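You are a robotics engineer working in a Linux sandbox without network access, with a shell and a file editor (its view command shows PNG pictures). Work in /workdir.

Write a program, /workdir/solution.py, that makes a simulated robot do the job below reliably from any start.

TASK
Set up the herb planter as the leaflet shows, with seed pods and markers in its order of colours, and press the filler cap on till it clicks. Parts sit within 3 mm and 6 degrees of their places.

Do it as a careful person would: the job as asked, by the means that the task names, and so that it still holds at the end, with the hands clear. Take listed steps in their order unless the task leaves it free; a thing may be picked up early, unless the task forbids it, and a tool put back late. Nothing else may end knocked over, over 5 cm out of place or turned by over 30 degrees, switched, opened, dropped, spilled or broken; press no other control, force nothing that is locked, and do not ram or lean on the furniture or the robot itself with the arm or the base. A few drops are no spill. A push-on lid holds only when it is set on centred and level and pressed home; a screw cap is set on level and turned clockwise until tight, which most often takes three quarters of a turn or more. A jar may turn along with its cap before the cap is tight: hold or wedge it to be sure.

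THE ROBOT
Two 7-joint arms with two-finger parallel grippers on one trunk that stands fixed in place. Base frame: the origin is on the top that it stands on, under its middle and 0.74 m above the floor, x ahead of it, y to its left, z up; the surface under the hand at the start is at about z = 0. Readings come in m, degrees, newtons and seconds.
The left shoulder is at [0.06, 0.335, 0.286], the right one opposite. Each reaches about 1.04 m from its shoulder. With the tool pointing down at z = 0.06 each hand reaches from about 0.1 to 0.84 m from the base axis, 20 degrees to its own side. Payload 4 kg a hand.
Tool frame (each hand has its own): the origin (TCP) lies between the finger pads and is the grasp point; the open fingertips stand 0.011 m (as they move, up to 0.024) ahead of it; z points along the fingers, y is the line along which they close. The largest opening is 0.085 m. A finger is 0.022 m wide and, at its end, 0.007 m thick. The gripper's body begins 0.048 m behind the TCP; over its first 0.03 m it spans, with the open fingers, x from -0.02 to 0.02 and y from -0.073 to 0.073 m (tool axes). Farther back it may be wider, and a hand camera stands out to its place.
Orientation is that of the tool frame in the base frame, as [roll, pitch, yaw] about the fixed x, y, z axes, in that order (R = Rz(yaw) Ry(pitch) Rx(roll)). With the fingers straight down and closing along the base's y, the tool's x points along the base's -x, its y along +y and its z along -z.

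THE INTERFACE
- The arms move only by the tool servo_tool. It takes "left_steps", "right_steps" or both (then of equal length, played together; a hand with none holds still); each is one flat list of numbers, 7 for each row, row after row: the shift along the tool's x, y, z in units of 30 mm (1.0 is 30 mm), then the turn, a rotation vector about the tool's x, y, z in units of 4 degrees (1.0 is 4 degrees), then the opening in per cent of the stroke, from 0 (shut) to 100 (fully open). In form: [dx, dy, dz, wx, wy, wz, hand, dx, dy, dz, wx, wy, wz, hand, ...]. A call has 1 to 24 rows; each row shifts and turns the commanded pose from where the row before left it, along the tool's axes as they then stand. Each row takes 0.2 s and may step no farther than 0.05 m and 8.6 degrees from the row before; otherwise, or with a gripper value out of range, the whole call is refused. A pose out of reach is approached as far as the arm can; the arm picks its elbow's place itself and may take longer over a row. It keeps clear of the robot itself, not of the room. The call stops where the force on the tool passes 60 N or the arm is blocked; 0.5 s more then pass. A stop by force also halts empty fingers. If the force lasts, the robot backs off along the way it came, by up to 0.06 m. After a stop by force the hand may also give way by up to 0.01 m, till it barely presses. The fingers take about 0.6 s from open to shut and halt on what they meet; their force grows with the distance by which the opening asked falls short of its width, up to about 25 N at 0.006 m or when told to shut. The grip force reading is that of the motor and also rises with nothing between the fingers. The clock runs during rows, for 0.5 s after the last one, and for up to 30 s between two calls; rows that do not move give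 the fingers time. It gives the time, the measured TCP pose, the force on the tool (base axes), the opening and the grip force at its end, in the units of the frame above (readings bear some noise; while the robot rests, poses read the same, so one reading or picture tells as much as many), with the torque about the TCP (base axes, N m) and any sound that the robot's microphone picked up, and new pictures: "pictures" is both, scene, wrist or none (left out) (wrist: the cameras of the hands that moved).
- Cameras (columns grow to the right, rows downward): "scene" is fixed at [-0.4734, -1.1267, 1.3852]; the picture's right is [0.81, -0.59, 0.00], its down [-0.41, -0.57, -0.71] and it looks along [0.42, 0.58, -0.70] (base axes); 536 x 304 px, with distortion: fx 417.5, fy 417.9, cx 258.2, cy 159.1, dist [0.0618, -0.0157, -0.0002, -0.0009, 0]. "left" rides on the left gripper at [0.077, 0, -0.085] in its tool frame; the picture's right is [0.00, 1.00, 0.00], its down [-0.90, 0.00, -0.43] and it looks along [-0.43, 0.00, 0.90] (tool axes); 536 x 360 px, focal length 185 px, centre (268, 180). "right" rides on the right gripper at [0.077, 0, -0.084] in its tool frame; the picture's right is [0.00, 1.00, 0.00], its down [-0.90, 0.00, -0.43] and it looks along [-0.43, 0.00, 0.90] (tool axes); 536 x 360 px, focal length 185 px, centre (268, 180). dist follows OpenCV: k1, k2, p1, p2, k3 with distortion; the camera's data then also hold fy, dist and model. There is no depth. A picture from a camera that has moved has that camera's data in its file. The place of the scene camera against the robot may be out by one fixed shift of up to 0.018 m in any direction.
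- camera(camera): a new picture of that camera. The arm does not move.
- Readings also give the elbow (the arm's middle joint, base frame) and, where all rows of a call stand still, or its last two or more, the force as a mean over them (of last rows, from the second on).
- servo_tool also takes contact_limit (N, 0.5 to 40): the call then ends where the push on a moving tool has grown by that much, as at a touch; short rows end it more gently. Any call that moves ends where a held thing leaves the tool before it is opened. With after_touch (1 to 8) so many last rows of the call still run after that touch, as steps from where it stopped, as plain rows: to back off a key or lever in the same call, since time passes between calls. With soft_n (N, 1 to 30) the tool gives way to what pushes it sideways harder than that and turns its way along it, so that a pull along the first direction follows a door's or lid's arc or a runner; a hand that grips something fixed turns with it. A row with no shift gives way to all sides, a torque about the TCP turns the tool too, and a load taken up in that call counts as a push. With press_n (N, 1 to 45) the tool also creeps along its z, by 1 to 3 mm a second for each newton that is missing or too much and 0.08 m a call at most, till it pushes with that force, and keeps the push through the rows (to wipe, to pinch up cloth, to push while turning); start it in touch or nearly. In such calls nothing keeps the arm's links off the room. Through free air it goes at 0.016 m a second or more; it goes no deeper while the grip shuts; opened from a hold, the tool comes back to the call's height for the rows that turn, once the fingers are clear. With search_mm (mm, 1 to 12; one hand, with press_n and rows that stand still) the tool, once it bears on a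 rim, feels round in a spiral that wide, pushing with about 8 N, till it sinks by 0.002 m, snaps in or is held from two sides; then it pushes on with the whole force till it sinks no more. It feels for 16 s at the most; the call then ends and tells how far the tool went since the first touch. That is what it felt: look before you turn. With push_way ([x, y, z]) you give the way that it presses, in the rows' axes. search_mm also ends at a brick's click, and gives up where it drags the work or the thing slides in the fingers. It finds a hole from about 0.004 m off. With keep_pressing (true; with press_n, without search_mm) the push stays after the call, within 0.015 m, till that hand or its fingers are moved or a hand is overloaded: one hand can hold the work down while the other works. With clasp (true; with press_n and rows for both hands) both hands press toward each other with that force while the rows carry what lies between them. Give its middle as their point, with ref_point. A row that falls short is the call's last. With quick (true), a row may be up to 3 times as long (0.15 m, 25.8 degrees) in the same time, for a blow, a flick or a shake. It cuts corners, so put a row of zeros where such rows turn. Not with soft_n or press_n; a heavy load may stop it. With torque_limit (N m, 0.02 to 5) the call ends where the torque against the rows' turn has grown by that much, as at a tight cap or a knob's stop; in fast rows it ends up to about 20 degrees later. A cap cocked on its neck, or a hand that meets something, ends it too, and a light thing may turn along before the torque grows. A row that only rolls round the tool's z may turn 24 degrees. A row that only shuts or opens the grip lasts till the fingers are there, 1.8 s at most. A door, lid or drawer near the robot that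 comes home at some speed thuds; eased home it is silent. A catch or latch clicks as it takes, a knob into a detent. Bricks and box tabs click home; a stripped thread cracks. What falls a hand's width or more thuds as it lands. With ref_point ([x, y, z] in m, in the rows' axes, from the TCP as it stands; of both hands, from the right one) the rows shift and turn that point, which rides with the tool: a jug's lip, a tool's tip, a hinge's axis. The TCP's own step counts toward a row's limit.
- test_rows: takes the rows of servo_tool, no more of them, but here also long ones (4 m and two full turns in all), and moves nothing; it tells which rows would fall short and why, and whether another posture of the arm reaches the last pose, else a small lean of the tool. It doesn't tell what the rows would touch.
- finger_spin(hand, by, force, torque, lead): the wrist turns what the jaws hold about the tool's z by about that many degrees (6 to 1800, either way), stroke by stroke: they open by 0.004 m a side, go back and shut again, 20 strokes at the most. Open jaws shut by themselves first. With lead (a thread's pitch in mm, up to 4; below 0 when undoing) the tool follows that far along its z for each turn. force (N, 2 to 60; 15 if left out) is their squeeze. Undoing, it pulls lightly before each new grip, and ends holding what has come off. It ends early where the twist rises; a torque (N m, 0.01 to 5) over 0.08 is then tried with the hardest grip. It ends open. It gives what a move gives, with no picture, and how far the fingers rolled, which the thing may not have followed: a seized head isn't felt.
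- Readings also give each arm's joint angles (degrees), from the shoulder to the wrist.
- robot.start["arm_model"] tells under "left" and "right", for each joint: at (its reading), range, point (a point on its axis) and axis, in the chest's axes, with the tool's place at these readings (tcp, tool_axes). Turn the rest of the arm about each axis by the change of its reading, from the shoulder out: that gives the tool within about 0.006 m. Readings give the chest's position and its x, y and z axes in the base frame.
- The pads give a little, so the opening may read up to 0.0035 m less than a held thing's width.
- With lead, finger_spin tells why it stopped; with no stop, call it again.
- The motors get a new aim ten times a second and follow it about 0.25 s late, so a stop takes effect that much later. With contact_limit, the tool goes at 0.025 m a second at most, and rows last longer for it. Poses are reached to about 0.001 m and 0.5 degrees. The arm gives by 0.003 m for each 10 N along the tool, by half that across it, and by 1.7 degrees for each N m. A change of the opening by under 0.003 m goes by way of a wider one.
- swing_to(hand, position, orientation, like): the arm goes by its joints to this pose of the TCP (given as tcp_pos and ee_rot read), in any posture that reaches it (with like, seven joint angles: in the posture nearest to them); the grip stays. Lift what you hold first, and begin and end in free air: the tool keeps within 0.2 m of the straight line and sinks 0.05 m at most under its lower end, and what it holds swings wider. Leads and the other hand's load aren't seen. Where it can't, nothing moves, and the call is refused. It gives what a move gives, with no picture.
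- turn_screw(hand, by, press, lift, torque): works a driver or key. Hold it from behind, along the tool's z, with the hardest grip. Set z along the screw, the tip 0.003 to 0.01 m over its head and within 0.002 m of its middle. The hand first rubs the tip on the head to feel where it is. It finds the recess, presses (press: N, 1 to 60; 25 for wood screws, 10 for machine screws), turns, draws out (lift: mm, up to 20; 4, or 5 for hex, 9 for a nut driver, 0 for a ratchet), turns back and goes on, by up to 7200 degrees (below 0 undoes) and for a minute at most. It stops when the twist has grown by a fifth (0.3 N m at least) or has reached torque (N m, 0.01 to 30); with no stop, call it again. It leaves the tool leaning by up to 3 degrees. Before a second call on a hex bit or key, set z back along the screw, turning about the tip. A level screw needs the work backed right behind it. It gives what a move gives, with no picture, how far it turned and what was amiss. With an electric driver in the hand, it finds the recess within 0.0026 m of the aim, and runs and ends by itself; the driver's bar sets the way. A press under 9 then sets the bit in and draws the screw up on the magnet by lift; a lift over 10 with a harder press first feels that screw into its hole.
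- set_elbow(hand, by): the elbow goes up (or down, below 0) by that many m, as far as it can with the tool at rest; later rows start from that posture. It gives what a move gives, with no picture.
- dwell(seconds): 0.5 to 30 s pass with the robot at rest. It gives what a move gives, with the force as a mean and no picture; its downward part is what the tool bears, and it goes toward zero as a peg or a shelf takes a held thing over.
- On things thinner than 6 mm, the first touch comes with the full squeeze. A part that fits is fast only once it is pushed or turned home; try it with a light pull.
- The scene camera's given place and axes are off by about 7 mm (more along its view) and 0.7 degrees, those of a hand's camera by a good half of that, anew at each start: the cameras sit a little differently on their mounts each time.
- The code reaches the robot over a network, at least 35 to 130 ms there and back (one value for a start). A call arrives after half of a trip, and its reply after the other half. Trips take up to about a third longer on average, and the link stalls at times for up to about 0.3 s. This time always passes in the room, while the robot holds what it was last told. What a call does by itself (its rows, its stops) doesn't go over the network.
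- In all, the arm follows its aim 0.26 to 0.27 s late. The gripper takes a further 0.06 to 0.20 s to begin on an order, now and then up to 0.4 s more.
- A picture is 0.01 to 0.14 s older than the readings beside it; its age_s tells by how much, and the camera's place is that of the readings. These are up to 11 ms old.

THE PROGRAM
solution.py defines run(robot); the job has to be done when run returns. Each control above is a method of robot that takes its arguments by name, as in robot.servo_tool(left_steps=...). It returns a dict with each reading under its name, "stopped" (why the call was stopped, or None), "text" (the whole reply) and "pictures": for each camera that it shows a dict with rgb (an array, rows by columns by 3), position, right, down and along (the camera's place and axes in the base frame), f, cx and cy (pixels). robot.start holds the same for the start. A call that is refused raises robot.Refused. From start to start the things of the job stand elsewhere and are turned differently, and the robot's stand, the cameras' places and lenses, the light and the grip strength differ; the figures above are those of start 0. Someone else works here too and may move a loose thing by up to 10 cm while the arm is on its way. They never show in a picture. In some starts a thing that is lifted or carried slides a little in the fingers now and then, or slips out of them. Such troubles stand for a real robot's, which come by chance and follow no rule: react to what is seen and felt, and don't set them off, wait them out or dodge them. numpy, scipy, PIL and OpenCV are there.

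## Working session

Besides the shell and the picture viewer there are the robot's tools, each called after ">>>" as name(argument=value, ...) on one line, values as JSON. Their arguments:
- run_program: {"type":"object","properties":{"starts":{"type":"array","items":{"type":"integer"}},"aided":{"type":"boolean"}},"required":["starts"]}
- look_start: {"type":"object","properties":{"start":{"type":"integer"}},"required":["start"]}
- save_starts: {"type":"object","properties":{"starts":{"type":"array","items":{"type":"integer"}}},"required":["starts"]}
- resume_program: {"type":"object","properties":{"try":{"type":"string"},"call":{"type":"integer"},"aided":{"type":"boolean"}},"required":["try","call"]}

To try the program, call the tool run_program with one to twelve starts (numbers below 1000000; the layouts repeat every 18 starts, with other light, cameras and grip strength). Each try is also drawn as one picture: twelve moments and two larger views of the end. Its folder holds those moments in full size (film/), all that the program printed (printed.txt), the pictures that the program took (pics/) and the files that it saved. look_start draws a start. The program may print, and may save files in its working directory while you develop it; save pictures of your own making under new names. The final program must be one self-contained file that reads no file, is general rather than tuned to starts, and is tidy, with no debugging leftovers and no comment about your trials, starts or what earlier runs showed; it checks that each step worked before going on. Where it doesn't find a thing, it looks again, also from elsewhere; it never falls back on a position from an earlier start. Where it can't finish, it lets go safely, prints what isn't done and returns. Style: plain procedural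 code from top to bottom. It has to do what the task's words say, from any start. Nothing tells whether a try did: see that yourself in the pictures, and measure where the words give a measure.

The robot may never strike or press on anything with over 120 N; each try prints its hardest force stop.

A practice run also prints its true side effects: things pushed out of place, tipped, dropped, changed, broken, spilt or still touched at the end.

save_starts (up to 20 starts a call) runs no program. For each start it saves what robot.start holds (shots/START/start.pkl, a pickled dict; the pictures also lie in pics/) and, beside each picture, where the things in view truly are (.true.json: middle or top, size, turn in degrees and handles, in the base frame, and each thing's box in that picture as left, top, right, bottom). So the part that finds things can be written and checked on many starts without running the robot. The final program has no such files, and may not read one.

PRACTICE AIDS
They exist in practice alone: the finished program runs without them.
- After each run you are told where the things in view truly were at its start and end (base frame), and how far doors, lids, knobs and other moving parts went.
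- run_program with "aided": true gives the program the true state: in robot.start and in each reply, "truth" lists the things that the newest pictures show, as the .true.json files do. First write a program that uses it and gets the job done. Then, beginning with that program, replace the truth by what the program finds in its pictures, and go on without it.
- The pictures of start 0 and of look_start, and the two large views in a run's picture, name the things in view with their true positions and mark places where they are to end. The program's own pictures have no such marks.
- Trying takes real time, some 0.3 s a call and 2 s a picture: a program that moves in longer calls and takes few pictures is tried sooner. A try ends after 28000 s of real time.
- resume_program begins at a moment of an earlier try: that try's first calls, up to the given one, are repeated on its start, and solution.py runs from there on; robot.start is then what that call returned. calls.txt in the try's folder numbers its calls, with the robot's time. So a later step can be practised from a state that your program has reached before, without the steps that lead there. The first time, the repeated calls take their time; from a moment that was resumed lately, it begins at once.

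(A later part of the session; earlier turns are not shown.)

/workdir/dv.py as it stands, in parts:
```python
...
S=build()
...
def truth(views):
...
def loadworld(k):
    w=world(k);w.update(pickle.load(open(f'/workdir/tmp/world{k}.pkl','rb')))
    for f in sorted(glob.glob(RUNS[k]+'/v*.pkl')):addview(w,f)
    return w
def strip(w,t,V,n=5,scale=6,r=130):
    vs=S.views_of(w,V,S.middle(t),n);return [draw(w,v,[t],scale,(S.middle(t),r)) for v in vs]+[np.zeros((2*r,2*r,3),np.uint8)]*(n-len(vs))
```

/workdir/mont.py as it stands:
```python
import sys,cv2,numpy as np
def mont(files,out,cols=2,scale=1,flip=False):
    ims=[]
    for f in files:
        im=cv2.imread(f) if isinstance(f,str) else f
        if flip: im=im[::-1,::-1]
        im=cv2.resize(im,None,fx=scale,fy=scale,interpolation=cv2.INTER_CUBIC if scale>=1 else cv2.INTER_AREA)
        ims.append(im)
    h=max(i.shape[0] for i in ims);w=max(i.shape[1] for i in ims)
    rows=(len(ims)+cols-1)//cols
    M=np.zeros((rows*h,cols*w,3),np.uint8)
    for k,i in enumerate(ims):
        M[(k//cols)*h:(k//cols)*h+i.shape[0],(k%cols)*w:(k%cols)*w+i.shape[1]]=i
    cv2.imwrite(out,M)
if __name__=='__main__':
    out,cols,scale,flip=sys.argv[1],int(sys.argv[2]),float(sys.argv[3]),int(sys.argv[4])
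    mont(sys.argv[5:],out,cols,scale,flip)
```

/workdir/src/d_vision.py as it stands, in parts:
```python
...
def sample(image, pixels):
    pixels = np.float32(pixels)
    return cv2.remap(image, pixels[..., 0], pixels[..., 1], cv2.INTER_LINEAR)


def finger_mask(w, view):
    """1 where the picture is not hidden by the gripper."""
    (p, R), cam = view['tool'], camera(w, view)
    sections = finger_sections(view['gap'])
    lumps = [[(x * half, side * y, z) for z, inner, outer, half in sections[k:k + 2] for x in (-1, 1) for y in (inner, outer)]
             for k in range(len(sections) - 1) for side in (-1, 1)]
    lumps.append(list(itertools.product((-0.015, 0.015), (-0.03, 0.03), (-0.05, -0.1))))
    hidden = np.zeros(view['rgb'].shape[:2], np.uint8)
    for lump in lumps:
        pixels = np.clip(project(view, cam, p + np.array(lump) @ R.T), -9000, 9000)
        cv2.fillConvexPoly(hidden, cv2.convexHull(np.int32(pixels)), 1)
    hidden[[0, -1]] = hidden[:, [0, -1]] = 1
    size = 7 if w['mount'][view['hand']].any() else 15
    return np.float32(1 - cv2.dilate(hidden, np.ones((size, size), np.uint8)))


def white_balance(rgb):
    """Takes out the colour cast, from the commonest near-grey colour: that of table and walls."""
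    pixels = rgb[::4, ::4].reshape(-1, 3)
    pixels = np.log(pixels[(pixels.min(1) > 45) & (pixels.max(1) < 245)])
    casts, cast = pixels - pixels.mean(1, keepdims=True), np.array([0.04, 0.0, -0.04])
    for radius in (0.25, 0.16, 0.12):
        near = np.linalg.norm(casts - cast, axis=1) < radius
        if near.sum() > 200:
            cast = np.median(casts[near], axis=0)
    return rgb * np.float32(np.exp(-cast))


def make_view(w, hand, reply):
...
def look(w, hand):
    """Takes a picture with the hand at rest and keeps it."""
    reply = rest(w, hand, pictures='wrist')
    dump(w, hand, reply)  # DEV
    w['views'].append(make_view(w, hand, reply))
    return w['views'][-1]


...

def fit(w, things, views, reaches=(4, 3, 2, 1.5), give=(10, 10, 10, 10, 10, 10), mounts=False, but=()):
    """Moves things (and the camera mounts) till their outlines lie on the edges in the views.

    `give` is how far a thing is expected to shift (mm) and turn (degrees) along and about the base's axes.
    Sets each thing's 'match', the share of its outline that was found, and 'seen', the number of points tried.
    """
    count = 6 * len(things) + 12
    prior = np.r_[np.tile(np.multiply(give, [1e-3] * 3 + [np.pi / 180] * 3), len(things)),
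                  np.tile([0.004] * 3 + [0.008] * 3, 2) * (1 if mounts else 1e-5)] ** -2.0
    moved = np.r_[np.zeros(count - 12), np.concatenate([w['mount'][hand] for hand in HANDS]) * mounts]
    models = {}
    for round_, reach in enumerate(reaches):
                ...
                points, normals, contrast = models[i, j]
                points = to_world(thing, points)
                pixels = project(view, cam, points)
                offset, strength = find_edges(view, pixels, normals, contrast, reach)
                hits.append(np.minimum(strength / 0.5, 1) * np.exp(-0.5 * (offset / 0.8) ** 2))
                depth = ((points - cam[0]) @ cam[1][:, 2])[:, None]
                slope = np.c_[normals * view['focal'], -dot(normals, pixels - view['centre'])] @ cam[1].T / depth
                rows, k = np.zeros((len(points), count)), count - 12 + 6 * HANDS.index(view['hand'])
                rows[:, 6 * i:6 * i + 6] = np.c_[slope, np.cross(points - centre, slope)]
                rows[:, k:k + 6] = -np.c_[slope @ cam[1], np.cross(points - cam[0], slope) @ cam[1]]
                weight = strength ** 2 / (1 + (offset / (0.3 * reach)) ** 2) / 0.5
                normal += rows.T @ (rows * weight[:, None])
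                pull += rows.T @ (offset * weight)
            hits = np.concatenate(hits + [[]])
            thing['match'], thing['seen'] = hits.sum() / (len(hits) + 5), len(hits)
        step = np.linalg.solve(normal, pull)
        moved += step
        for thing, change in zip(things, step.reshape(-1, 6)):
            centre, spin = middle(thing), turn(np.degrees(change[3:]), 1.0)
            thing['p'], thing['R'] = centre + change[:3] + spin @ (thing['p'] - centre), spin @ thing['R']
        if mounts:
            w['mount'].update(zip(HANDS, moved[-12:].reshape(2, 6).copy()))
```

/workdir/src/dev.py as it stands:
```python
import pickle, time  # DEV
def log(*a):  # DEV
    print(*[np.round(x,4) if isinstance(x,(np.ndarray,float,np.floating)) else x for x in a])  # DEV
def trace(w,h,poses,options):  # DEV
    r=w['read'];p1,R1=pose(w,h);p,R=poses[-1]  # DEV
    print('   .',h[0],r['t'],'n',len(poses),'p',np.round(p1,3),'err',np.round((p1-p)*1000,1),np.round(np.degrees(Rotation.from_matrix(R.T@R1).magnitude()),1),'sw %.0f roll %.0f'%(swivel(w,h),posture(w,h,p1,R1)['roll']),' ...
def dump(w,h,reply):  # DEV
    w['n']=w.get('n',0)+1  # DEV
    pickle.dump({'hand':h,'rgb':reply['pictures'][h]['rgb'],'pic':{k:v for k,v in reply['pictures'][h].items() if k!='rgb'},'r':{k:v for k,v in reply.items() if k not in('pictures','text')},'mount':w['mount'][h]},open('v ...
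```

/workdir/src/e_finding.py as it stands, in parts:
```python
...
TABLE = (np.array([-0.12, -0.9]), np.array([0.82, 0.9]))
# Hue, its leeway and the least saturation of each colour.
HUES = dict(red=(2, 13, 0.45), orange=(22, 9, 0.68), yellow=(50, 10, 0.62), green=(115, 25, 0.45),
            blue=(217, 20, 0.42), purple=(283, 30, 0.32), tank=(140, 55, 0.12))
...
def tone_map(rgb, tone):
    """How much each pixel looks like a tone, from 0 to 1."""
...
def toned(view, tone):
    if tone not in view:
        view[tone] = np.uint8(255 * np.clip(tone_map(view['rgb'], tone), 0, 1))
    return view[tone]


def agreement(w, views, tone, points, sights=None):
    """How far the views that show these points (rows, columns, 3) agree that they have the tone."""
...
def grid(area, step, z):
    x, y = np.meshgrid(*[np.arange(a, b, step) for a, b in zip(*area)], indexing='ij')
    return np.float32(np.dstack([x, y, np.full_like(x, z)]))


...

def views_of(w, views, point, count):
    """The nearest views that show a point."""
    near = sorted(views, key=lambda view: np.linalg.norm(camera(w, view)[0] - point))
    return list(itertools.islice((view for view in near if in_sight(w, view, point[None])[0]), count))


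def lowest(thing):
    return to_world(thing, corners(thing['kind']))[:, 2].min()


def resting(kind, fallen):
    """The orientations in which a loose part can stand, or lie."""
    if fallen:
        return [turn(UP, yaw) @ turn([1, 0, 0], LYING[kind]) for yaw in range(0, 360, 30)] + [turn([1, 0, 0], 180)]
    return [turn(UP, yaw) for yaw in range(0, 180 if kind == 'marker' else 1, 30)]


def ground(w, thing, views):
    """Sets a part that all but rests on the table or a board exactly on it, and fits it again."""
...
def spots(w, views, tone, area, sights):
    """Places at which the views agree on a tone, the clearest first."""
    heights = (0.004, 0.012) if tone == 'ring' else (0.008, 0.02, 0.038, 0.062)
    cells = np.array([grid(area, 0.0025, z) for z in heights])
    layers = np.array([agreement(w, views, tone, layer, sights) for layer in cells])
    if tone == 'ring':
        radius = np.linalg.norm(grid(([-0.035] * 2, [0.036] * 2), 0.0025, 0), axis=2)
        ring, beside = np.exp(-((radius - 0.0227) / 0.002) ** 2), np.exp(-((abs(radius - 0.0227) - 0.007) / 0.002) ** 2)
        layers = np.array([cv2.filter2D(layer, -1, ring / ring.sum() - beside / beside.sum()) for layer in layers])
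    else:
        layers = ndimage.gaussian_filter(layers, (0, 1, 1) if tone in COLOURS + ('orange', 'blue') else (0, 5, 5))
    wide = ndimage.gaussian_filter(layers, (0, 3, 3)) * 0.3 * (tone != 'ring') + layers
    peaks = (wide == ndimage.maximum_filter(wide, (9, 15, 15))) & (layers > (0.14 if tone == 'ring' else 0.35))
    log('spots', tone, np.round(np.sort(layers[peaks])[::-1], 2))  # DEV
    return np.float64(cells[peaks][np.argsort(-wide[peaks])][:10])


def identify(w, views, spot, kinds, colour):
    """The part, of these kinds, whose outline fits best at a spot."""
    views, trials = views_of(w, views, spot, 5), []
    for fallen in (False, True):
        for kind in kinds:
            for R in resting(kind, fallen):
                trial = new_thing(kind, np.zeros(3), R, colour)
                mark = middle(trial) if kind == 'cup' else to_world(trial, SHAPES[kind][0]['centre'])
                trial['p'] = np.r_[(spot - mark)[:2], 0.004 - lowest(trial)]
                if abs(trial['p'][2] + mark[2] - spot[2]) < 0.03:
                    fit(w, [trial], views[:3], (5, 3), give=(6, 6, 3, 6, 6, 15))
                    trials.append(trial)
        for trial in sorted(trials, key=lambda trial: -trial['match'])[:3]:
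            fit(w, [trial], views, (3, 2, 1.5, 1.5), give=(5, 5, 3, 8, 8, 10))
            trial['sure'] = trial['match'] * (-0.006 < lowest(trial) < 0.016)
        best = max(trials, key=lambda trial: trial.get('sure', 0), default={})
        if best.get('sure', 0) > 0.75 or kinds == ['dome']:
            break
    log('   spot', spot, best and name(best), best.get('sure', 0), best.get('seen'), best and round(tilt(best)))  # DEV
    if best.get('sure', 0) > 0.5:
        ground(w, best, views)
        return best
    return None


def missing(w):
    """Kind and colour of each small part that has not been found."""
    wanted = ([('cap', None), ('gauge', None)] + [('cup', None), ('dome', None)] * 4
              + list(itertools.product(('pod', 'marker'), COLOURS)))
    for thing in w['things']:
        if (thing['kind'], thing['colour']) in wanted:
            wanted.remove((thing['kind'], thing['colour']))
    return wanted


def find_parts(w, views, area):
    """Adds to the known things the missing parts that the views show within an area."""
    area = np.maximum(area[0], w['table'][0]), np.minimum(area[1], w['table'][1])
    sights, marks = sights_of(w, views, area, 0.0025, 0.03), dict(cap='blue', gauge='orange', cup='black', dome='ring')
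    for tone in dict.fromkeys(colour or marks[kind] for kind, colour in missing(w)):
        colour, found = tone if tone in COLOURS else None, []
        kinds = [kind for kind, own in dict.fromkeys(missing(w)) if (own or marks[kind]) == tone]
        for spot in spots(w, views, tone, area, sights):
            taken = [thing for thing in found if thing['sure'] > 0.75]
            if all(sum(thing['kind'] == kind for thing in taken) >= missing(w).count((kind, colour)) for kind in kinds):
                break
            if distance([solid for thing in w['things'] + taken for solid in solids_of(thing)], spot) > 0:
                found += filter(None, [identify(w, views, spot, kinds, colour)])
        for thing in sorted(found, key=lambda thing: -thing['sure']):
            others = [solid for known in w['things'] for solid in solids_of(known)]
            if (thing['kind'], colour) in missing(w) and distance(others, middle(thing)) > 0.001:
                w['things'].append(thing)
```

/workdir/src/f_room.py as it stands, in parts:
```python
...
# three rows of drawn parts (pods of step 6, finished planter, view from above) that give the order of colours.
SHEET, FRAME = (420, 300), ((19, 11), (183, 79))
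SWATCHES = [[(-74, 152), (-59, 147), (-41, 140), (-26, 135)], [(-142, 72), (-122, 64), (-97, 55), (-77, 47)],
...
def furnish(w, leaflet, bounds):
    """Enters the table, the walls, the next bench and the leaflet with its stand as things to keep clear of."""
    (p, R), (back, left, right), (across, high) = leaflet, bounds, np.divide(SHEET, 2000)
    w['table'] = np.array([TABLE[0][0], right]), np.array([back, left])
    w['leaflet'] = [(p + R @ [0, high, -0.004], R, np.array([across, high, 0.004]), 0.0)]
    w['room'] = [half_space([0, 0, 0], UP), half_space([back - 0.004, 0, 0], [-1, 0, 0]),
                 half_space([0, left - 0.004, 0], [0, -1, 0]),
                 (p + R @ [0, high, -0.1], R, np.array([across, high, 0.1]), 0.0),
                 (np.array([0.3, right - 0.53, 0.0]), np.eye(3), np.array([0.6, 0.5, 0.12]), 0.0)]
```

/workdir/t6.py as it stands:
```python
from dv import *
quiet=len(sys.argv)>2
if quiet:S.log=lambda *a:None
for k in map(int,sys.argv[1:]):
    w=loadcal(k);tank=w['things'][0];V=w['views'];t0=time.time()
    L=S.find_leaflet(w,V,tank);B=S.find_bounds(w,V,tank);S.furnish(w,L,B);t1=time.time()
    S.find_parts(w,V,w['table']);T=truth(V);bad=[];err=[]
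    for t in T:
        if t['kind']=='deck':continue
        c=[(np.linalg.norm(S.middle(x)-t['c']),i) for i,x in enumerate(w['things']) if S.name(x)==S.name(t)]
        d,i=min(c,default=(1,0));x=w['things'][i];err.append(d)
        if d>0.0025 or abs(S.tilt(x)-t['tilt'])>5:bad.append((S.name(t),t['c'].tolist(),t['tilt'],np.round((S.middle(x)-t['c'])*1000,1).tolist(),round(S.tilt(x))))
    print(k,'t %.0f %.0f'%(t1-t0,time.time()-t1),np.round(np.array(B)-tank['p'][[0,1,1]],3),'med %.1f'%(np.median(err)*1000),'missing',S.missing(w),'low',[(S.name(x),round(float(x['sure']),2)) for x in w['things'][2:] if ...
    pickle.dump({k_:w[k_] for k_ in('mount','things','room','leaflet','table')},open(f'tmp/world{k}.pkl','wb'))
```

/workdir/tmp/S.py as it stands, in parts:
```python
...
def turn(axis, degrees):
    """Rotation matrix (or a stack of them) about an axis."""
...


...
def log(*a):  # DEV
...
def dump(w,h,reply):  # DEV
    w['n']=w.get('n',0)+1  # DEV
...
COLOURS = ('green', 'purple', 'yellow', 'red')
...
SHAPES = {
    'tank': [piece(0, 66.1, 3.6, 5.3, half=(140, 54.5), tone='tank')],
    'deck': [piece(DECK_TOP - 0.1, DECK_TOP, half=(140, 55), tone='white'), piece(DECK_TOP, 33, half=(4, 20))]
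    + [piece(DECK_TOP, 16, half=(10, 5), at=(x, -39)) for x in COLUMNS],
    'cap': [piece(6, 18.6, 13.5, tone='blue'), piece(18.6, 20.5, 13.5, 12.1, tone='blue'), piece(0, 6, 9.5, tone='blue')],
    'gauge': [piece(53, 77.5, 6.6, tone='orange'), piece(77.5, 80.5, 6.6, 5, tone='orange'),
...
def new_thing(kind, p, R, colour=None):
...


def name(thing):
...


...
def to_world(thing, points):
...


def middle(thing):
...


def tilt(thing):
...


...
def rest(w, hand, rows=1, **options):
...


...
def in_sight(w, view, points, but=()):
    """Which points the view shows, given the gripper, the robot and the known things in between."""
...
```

View /workdir/tmp/m.png

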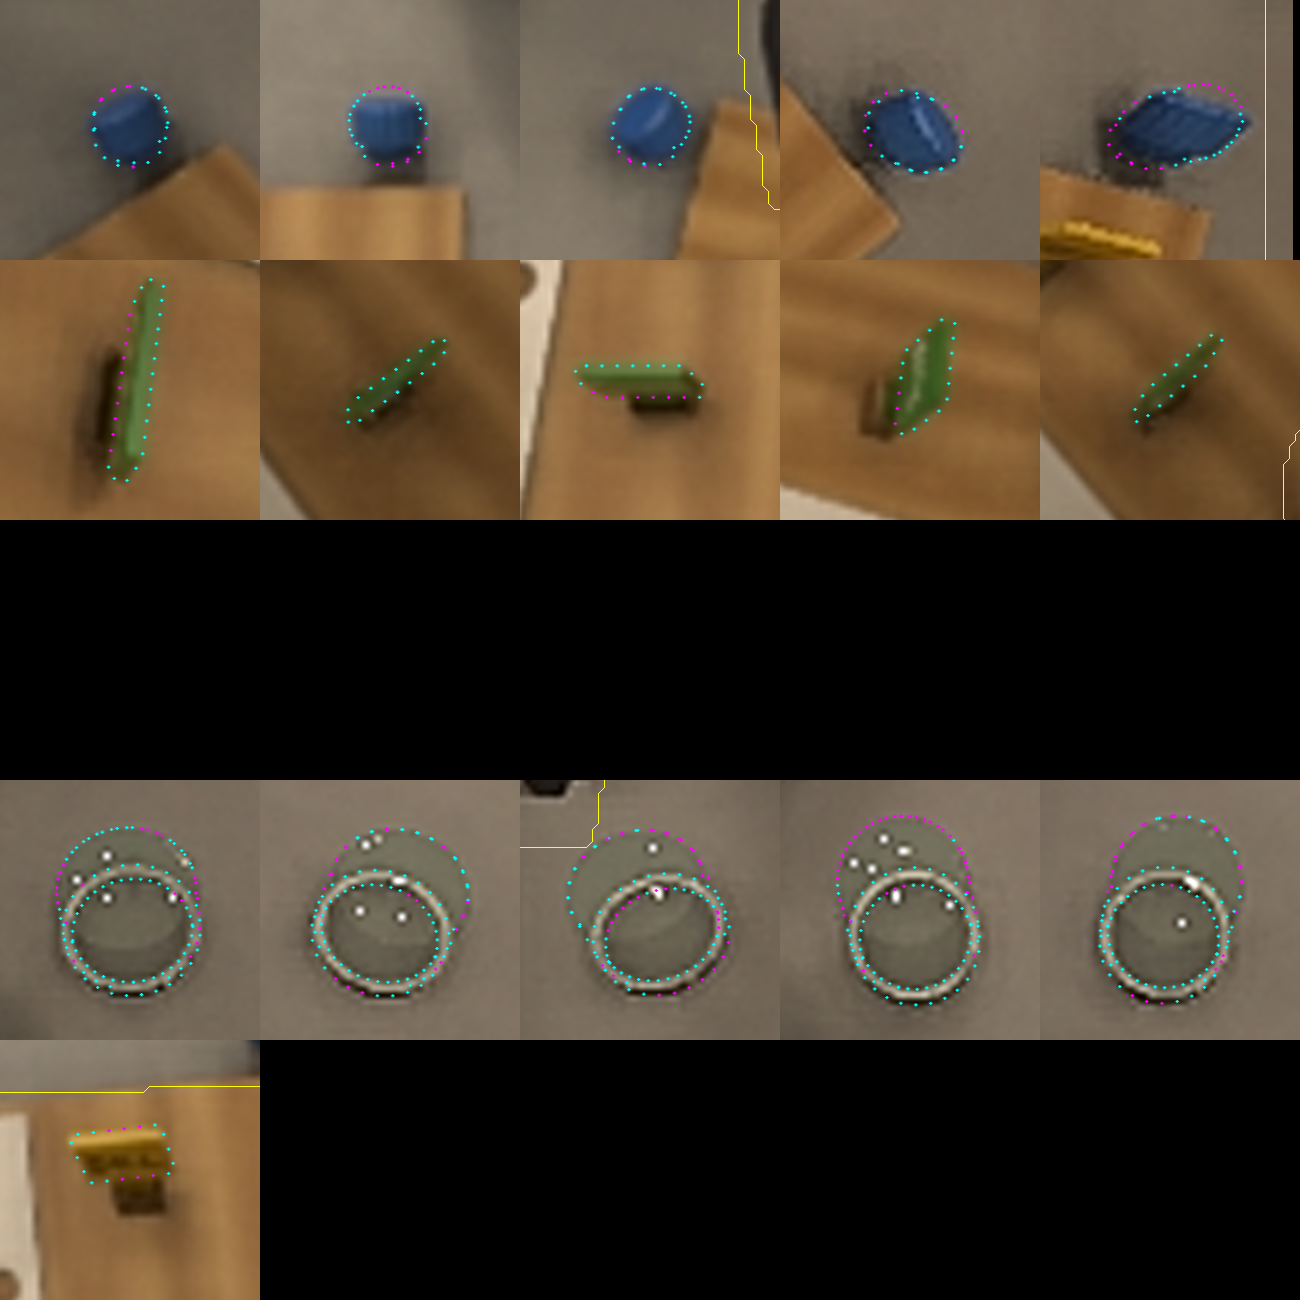

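```bash
cd /workdir; python - <<'E'
s=open('/workdir/src/e_finding.py').read()
s=s.replace("green=(115, 25, 0.45)","green=(102, 33, 0.42)").replace("else 0.35))","else 0.25))")
s=s.replace("def views_of(w, views, point, count):","def views_of(w, views, point, count, but=()):").replace("in_sight(w, view, point[None])[0]","in_sight(w, view, point[None], but)[0]")
open('/workdir/src/e_finding.py','w').write(s)
s=open('/workdir/src/f_room.py').read()
s=s.replace("np.array([TABLE[0][0], right])","np.array([back - TABLE_DEPTH, right])")
s=s.replace("SHEET, FRAME =","TABLE_DEPTH = 0.78\nSHEET, FRAME =")
open('/workdir/src/f_room.py','w').write(s)
E
sed -i 's/vs=S.views_of(w,V,S.middle(t),n)/vs=S.views_of(w,V,S.middle(t),n,[t])/' dv.py
export OMP_NUM_THREADS=1 OPENBLAS_NUM_THREADS=1; (python t6.py 0 1 2 3 4 5 6 7 > tmp/a.txt 2>&1 & sleep 2; python t6.py 8 9 10 11 12 13 14 15 > tmp/b.txt 2>&1; wait); cat tmp/a.txt tmp/b.txt
```

```text
0 t 5 27 [ 0.372  0.632 -0.632] med 0.6 missing [] low [('yellow marker', 0.64)] []
1 t 5 26 [ 0.377  0.632 -0.632] med 0.7 missing [] low [('gauge', 0.7), ('dome', 0.62), ('dome', 0.58), ('dome', 0.56)] [('dome', [0.329, -0.624, 0.024], 10, [-0.3, 1.2, 3.4], 7), ('yellow marker', [0.262, 0.171, 0.03], 0, [-0.4, 0.3, 3.1], 4)]
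2 t 5 26 [ 0.377  0.632 -0.632] med 0.8 missing [] low [('gauge', 0.68), ('dome', 0.64), ('dome', 0.6), ('yellow marker', 0.62)] [('dome', [0.36, -0.615, 0.025], 13, [-0.9, 0.9, 2.5], 10), ('cap', [0.14, -0.159, 0.011], 0, [-1.2, -1.4, -2.0], 11)]
3 t 5 24 [ 0.378  0.632 -0.632] med 0.7 missing [] low [('dome', 0.69), ('dome', 0.62), ('dome', 0.6), ('yellow marker', 0.7)] [('yellow marker', [0.262, 0.171, 0.03], 0, [-0.5, 0.2, 2.9], 3)]
4 t 5 27 [ 0.377  0.632 -0.632] med 0.9 missing [] low [('dome', 0.6), ('dome', 0.59), ('dome', 0.57), ('yellow marker', 0.62)] [('green marker', [0.301, 0.192, 0.03], 0, [-1.9, -1.4, -0.1], 6), ('yellow marker', [0.231, 0.196, 0.03], 0, [2.7, 0.3, -3.2], 13)]
5 t 5 29 [ 0.378  0.632 -0.636] med 0.6 missing [] low [('gauge', 0.67), ('dome', 0.69), ('dome', 0.61), ('yellow marker', 0.69), ('yellow pod', 0.67)] []
6 t 6 27 [ 0.373  0.632 -0.632] med 0.6 missing [] low [('dome', 0.66), ('dome', 0.64), ('dome', 0.62), ('yellow pod', 0.69)] []
7 t 6 34 [ 0.374  0.632 -0.632] med 0.8 missing [] low [('dome', 0.6), ('dome', 0.59), ('dome', 0.55), ('yellow pod', 0.67), ('yellow marker', 0.55)] [('cup', [0.353, -0.36, 0.038], 0, [-0.0, -0.3, -2.7], 1), ('cup', [0.206, -0.079, 0.03], 0, [-0.3, -0.8, -3.0], 1)]
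8 t 5 30 [ 0.377  0.632 -0.632] med 0.8 missing [] low [('dome', 0.58), ('dome', 0.53)] [('yellow marker', [0.259, 0.157, 0.03], 0, [-2.1, -0.3, -2.3], 10)]
9 t 5 31 [ 0.378  0.632 -0.632] med 0.6 missing [] low [('cap', 0.69), ('dome', 0.67), ('dome', 0.66), ('dome', 0.66), ('dome', 0.62), ('yellow marker', 0.62), ('yellow pod', 0.61)] []
10 t 4 32 [ 0.377  0.632 -0.636] med 1.4 missing [('pod', 'purple'), ('pod', 'yellow'), ('marker', 'green')] low [('gauge', 0.62), ('dome', 0.69), ('dome', 0.65), ('dome', 0.61), ('dome', 0.61), ('yellow marker', 0.53)] [('green marker', [0.332, 0.571, 0.03], 0, [34.6, -342.3, 3.2], 0), ('cup', [0.624, -0.038, 0.03], 0, [1.2, 0.5, -4.0], 2), ('purple pod', [0.221, -0.049, 0.042], 0, [145.6, 277.7, -8.8], 0), ('yellow pod', [0.353, -0.074, 0.042], 0, [13.6, 302.7, -8.8], 0), ('yellow marker', [0.262, 0.571, 0.03], 0, [69.4, -0.2, -8.9], 0)]
11 t 4 27 [ 0.378  0.632 -0.632] med 0.6 missing [] low [('gauge', 0.68), ('dome', 0.6), ('dome', 0.6)] [('yellow marker', [0.262, 0.171, 0.03], 0, [-0.3, -0.0, 3.4], 3)]
12 t 5 31 [ 0.378  0.632 -0.636] med 0.9 missing [('cup', None)] low [('dome', 0.67), ('dome', 0.66), ('dome', 0.65), ('yellow marker', 0.7)] [('cup', [0.645, -0.54, 0.03], 0, [-198.9, 136.3, 7.7], 0), ('yellow marker', [0.262, 0.171, 0.03], 0, [-0.5, 0.5, 2.9], 4)]
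13 t 6 35 [ 0.376  0.632 -0.636] med 1.0 missing [] low [('gauge', 0.56), ('dome', 0.63), ('dome', 0.61), ('yellow marker', 0.63)] [('cup', [0.273, -0.221, 0.038], 0, [0.6, -0.3, -3.0], 1), ('yellow marker', [0.194, 0.331, 0.03], 0, [0.2, 0.4, -3.9], 9), ('cup', [0.159, -0.146, 0.03], 0, [-0.1, -0.4, -3.1], 1), ('red marker', [0.334, 0.339, 0.03], 0, [1.1, 0.3, -1.7], 6)]
14 t 6 30 [ 0.378  0.632 -0.636] med 0.7 missing [] low [('gauge', 0.67), ('dome', 0.69), ('dome', 0.67), ('dome', 0.61), ('dome', 0.58), ('yellow marker', 0.69)] [('green marker', [0.329, 0.404, 0.03], 0, [0.8, -0.1, -2.0], 7)]
15 t 5 28 [ 0.375  0.632 -0.636] med 0.6 missing [] low [('dome', 0.68), ('dome', 0.66)] [('dome', [0.157, -0.364, 0.026], 17, [-0.0, -0.1, 3.3], 15), ('yellow marker', [0.193, 0.247, 0.03], 0, [1.1, 0.4, -0.0], 10)]
```

```bash
cd /workdir; export OMP_NUM_THREADS=1 OPENBLAS_NUM_THREADS=1; (python t6.py 10 > tmp/a.txt 2>&1 & sleep 2; python t6.py 12 > tmp/b.txt 2>&1; wait); grep -v gauge tmp/a.txt | sed -n '/green/,$p' | cut -c1-150; grep -A8 'spots black' tmp/b.txt | cut -c1-150; cat > t2.py <<'E'
from dv import *
ims=[]
for k,names in((10,('purple pod','yellow pod','green marker','yellow marker')),(12,('cup',))):
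    w=loadworld(k);V=w['views'];T=truth(V);w['things']=w['things'][:2]
    for t in T:
        if S.name(t) in names and (k==10 or t['c'][0]>0.6):ims+=strip(w,t,V,6,4,120)
mont(ims,'tmp/m.png',6,1)
E
python t2.py
```

```text
spots green [0.94 0.47 0.33 0.32 0.26]
   spot [0.179  0.2026 0.038 ] green pod 0.879 232 1
   spot [0.7065 0.3051 0.062 ] green pod 0.1466 22 2
   spot [0.739  0.3076 0.038 ] green marker 0.2302 49 2
   spot [0.3215 0.5951 0.008 ] green marker 0.4642 41 9
   spot [0.7415 0.4351 0.062 ] green marker 0.2117 23 3
spots purple [0.96 0.36 0.31 0.3  0.29 0.29 0.27]
   spot [ 0.2265 -0.0424  0.062 ] purple marker 0.2546 107 16
   spot [0.474  0.5726 0.02  ] purple marker 0.7836 71 2
   spot [0.699  0.2876 0.062 ] purple marker 0.1818 45 8
   spot [0.4665 0.5451 0.062 ] purple marker 0.6697 69 8
   spot [0.7415 0.2851 0.02  ] purple marker 0.3545 13 175
   spot [0.7265 0.4026 0.062 ] purple marker 0.1896 45 2
   spot [0.7065 0.3901 0.008 ] purple pod 0.2198 70 76
spots yellow [0.87 0.71 0.32]
   spot [ 0.359  -0.0649  0.062 ] yellow marker 0.3205 112 7
   spot [0.2465 0.5851 0.008 ] yellow pod 0.4048 49 79
   spot [0.334  0.5701 0.02  ] yellow marker 0.5341 40 1
spots red [0.96 0.49 0.43 0.37 0.37 0.3  0.28 0.26 0.26 0.25]
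   spot [0.2115 0.1301 0.038 ] red pod 0.8929 282 0
   spot [0.4015 0.5526 0.062 ] red marker 0.6129 54 3
   spot [0.7365 0.3726 0.038 ] red marker 0.3512 14 178
   spot [0.4015 0.5876 0.038 ] red marker 0.7748 60 4
spots black [0.83 0.77 0.75 0.68 0.67 0.48 0.36 0.32 0.29]
   spot [ 0.184  -0.2429  0.038 ] cup 0.8722 199 2
   spot [ 0.444  -0.4004  0.062 ] cup 0.8712 246 1
   spot [ 0.364  -0.5179  0.062 ] cup 0.8994 216 1
   spot [ 0.374  -0.8079  0.062 ] cup 0.1634 181 3
   spot [ 0.654  -0.5504  0.038 ] cup 0.3794 200 14
   spot [0.059  0.0021 0.062 ] cup 0.3512 141 179
   spot [ 0.264  -0.2979  0.008 ] cup 0.4315 201 4
   spot [ 0.7415 -0.0454  0.008 ] cup 0.223 160 84
```

View /workdir/tmp/m.png

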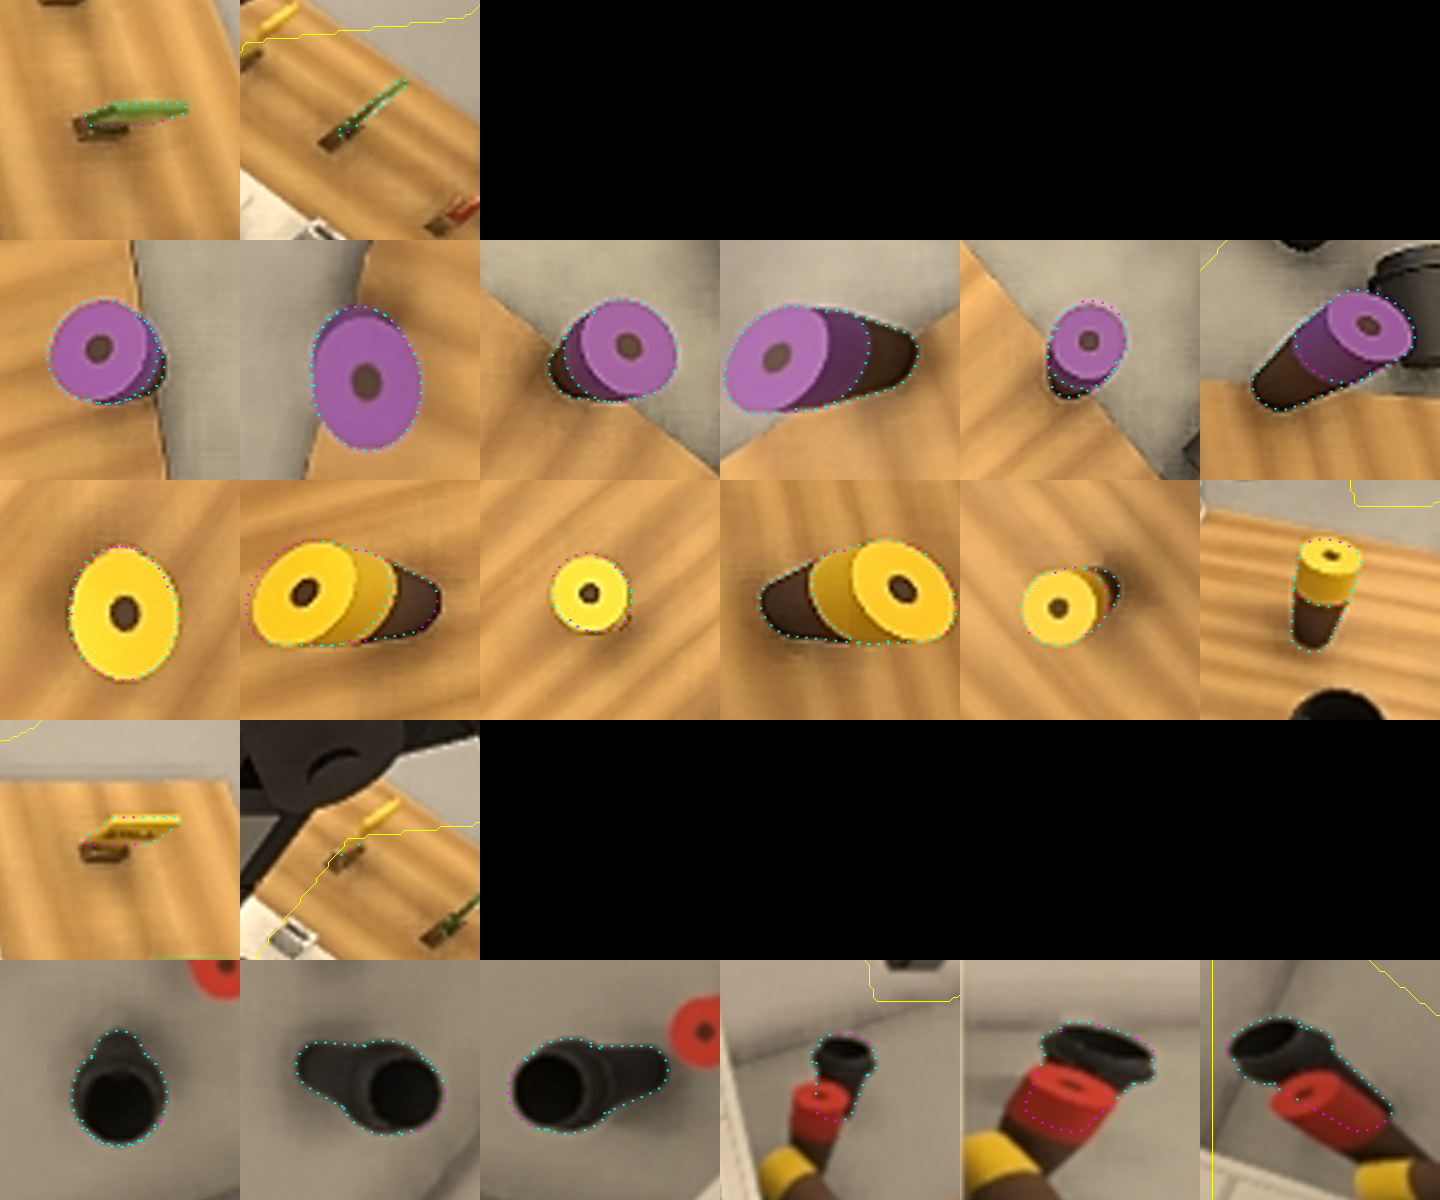

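```bash
cd /workdir
python - <<'E'
s=open('/workdir/src/e_finding.py').read()
a=s.index("def identify(");b=s.index("def missing(")
s=s[:a]+'''def centred(w, views, tone, spot, z):
    """The middle of the patch of a tone near a spot, at a height."""
    cells = grid((spot[:2] - 0.04, spot[:2] + 0.04), 0.002, z)
    seen = agreement(w, views, tone, cells) ** 3 + 1e-6
    for _ in range(3 * (tone != 'ring')):
        weight = seen * (np.linalg.norm((cells - spot)[..., :2], axis=2) < 0.026)
        spot = np.tensordot(weight, cells, 2) / (weight.sum() + 1e-9)
    return spot[:2]


def identify(w, views, spot, kinds, tone):
    """The part, of these kinds, whose outline fits best at a spot."""
    views, trials = views_of(w, views, spot, 6), []
    for fallen in (False, True):
        for kind in kinds:
            for R in resting(kind, fallen):
                trial = new_thing(kind, np.zeros(3), R, tone if tone in COLOURS else None)
                mark = middle(trial) if kind == 'cup' else to_world(trial, SHAPES[kind][0]['centre'])
                z = 0.004 - lowest(trial)
                if abs(z + mark[2] - spot[2]) < 0.045:
                    trial['p'] = np.r_[centred(w, views, tone, spot, z + mark[2]) - mark[:2], z]
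                    fit(w, [trial], views[:3], (6, 4, 2), give=(6, 6, 3, 4, 4, 15))
                    trials.append(trial)
        for trial in sorted(trials, key=lambda trial: -trial['match'])[:3]:
            fit(w, [trial], views, (3, 2, 1.5, 1.5), give=(5, 5, 3, 6, 6, 10))
            trial['sure'] = trial['match'] * (-0.006 < lowest(trial) < 0.016)
        best = max(trials, key=lambda trial: trial.get('sure', 0), default={})
        if best.get('sure', 0) > (0.5 if tone == 'ring' else 0.75):
            break
    log('   spot', spot, best and name(best), best.get('sure', 0), best.get('seen'), best and round(tilt(best)))  # DEV
    if best.get('sure', 0) < 0.5:
        return None
    best['since'] = min(view['time'] for view in views)
    ground(w, best, views)
    return best


'''+s[b:]
s=s.replace("identify(w, views, spot, kinds, colour)])","identify(w, views, spot, kinds, tone)])")
s=s.replace("taken = [thing for thing in found if thing['sure'] > 0.75]","taken = [thing for thing in found if thing['sure'] > (0.58 if tone == 'ring' else 0.7)]")
s=s.replace("tone_map(view['rgb'], tone)","tone_map(np.float32(view['rgb']), tone)")
s=s.replace("""    if tone not in view:
        view[tone] = np.uint8(255 * np.clip(tone_map(np.float32(view['rgb']), tone), 0, 1))
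    return view[tone]""","""    if tone not in view:
        view[tone] = np.uint8(255 * np.clip(tone_map(np.float32(view['rgb']), tone), 0, 1))
    return view[tone]""")
open('/workdir/src/e_finding.py','w').write(s)
s=open('/workdir/src/d_vision.py').read()
s=s.replace("return cv2.remap(image, pixels[..., 0], pixels[..., 1], cv2.INTER_LINEAR)","return np.float32(cv2.remap(image, pixels[..., 0], pixels[..., 1], cv2.INTER_LINEAR))")
s=s.replace("return np.float32(1 - cv2.dilate(hidden, np.ones((size, size), np.uint8)))","return 1 - cv2.dilate(hidden, np.ones((size, size), np.uint8))")
s=s.replace("size = 7 if w['mount'][view['hand']].any() else 15","size = 3 if w['mount'][view['hand']].any() else 21")
s=s.replace("return rgb * np.float32(np.exp(-cast))","return np.uint8(np.minimum(rgb * np.float32(np.exp(-cast)) + 0.5, 255))")
s=s.replace("mounts=False, but=()):","mounts=False, but=(),\n        axes=np.eye(3)):").replace("along and about the base's axes.","along and about `axes`.")
s=s.replace("np.c_[slope, np.cross(points - centre, slope)]","np.c_[slope @ axes, np.cross(points - centre, slope) @ axes]")
s=s.replace("turn(np.degrees(change[3:]), 1.0)\n            thing['p'], thing['R'] = centre + change[:3] +","turn(np.degrees(axes @ change[3:]), 1.0)\n            thing['p'], thing['R'] = centre + axes @ change[:3] +")
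s=s.replace('''    """Takes a picture with the hand at rest and keeps it."""
    reply = rest(w, hand, pictures='wrist')
    dump(w, hand, reply)  # DEV
    w['views'].append(make_view(w, hand, reply))
    return w['views'][-1]''','''    """Takes a picture with the hand at rest; those of an empty hand are kept."""
    reply = rest(w, hand, pictures='wrist')
    dump(w, hand, reply)  # DEV
    view = make_view(w, hand, reply)
    if hand not in w['held']:
        w['views'].append(view)
    return view''')
open('/workdir/src/d_vision.py','w').write(s)
E
cat > t2.py <<'E'
from dv import *
for k in range(16):
    w=loadworld(k);T=truth(w['views']);print(k,[(t['colour'][0],round(np.degrees(np.arctan2(t['R'][1,0],t['R'][0,0])))) for t in T if t['kind']=='marker'],[(S.name(t),round(S.tilt(t))) for t in w['things'] if S.tilt(t)>20],[np.round(t['p'],3).tolist() for t in w['things'] if t['kind'] in('gauge','cap')])
E
export OMP_NUM_THREADS=1 OPENBLAS_NUM_THREADS=1; (python t6.py 0 1 2 3 4 5 6 7 > tmp/a.txt 2>&1 & sleep 2; python t6.py 8 9 10 11 12 13 14 15 > tmp/b.txt 2>&1; wait); cat tmp/a.txt tmp/b.txt | sed 's/\[ 0.3.*\] med/med/; s/low.*)\] \[/ [/' | cut -c1-330; python t2.py
```

```text
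0 t 4 22 med 0.6 missing []  []
1 t 5 29 med 0.8 missing []  [('dome', [0.329, -0.624, 0.024], 10, [-0.3, 1.1, 3.2], 7), ('yellow marker', [0.262, 0.171, 0.03], 0, [-0.5, 0.2, 3.8], 3), ('dome', [0.248, -0.661, 0.02], 0, [0.2, 0.3, 3.3], 2)]
2 t 5 42 med 0.8 missing []  [('dome', [0.36, -0.615, 0.025], 13, [-0.9, 0.8, 2.6], 10), ('cap', [0.14, -0.159, 0.011], 0, [-0.9, -1.1, -1.8], 10)]
3 t 5 26 med 0.7 missing []  [('yellow marker', [0.262, 0.171, 0.03], 0, [-0.4, 0.4, 3.6], 3)]
4 t 5 26 med 0.9 missing []  [('yellow marker', [0.231, 0.196, 0.03], 0, [2.9, 0.3, -2.7], 13)]
5 t 4 33 med 0.7 missing []  []
6 t 5 31 med 0.5 missing []  []
7 t 5 43 med 0.8 missing []  [('cup', [0.353, -0.36, 0.038], 0, [0.0, -0.4, -2.9], 1), ('cup', [0.206, -0.079, 0.03], 0, [-0.2, -0.5, -2.7], 0), ('yellow marker', [0.244, 0.169, 0.03], 0, [-0.2, -0.8, 3.7], 3)]
8 t 4 41 med 0.8 missing []  [('dome', [0.653, -0.603, 0.02], 0, [-1.4, 1.0, 3.5], 2)]
9 t 5 38 med 0.5 missing []  []
10 t 5 37 med 1.0 missing []  [('green marker', [0.332, 0.571, 0.03], 0, [-1.1, 2.2, -0.9], 0), ('cup', [0.332, 0.041, 0.038], 0, [-0.2, 0.5, -3.0], 0), ('yellow marker', [0.262, 0.571, 0.03], 0, [-2.2, 3.6, -8.9], 0)]
11 t 5 28 med 0.6 missing []  [('dome', [0.609, -0.56, 0.02], 0, [-1.6, 0.5, 3.6], 3), ('yellow marker', [0.262, 0.171, 0.03], 0, [-0.2, 0.0, 4.1], 3)]
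12 t 5 35 med 0.9 missing [('cup', None)]  [('cup', [0.645, -0.54, 0.03], 0, [-198.8, 136.2, 7.7], 0), ('yellow marker', [0.262, 0.171, 0.03], 0, [-0.2, 0.6, 3.1], 4)]
13 t 4 32 med 1.0 missing []  [('cup', [0.273, -0.221, 0.038], 0, [0.5, -0.1, -3.1], 1), ('red marker', [0.334, 0.339, 0.03], 0, [0.9, 0.5, -1.8], 6)]
14 t 4 29 med 0.7 missing []  []
15 t 5 23 med 0.6 missing []  [('dome', [0.157, -0.364, 0.026], 17, [0.1, -0.0, 3.3], 15), ('dome', [0.388, -0.574, 0.024], 10, [-0.4, 0.1, 2.6], 9), ('yellow marker', [0.193, 0.247, 0.03], 0, [0.8, 0.5, -0.2], 9)]
0 [('g', -91), ('p', -91), ('y', -91), ('r', -91)] [] [[0.507, 0.266, 0.0], [0.335, 0.493, -0.0]]
1 [('g', -90), ('p', -90), ('y', -90)] [] [[0.094, 0.155, -0.0], [0.323, 0.349, -0.0]]
2 [('g', -93), ('p', -93), ('r', -93), ('y', -93)] [] [[0.138, -0.161, -0.001], [0.48, -0.077, 0.0]]
3 [('g', -90), ('p', -90), ('y', -90)] [] [[0.686, 0.101, -0.0], [0.413, 0.088, 0.008]]
4 [('g', -94), ('p', -94), ('y', -94), ('r', -94)] [] [[0.478, 0.22, 0.008], [0.643, 0.096, 0.0]]
5 [('g', -90), ('p', -90), ('y', -90)] [] [[0.134, -0.001, -0.0], [0.1, 0.077, 0.0]]
6 [('g', -91), ('p', -91), ('y', -91)] [] [[0.459, 0.249, 0.008], [0.567, 0.226, -0.0]]
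7 [('g', -85), ('p', -85), ('y', -85)] [] [[0.574, 0.081, 0.0], [0.487, 0.262, 0.008]]
8 [('g', -88), ('p', -88), ('r', -88), ('y', -88)] [] [[0.363, 0.186, 0.008], [0.394, 0.322, -0.0]]
9 [('g', -90), ('p', -90), ('y', -90)] [('cap', 90), ('cup', 78)] [[0.189, 0.267, 0.013], [0.473, 0.316, 0.0]]
10 [('g', -90), ('p', -90), ('y', -90), ('r', -90)] [('cup', 78)] [[0.093, 0.471, -0.0], [0.434, 0.718, 0.0]]
11 [('g', -90), ('p', -90), ('y', -90)] [] [[0.187, 0.142, -0.0], [0.462, -0.119, 0.0]]
12 [('g', -90), ('p', -90), ('r', -90), ('y', -90)] [('purple pod', 83), ('yellow pod', 83)] [[0.17, 0.088, 0.0], [0.483, 0.228, 0.008]]
13 [('g', -87), ('p', -87), ('y', -87), ('r', -87)] [] [[0.526, 0.316, 0.0], [0.233, 0.503, -0.0]]
14 [('g', -89), ('p', -89), ('y', -89), ('r', -89)] [] [[0.255, 0.109, 0.0], [0.417, 0.553, -0.0]]
15 [('g', -97), ('p', -97), ('y', -97), ('r', -97)] [] [[0.503, 0.217, 0.0], [0.413, 0.263, 0.008]]
```

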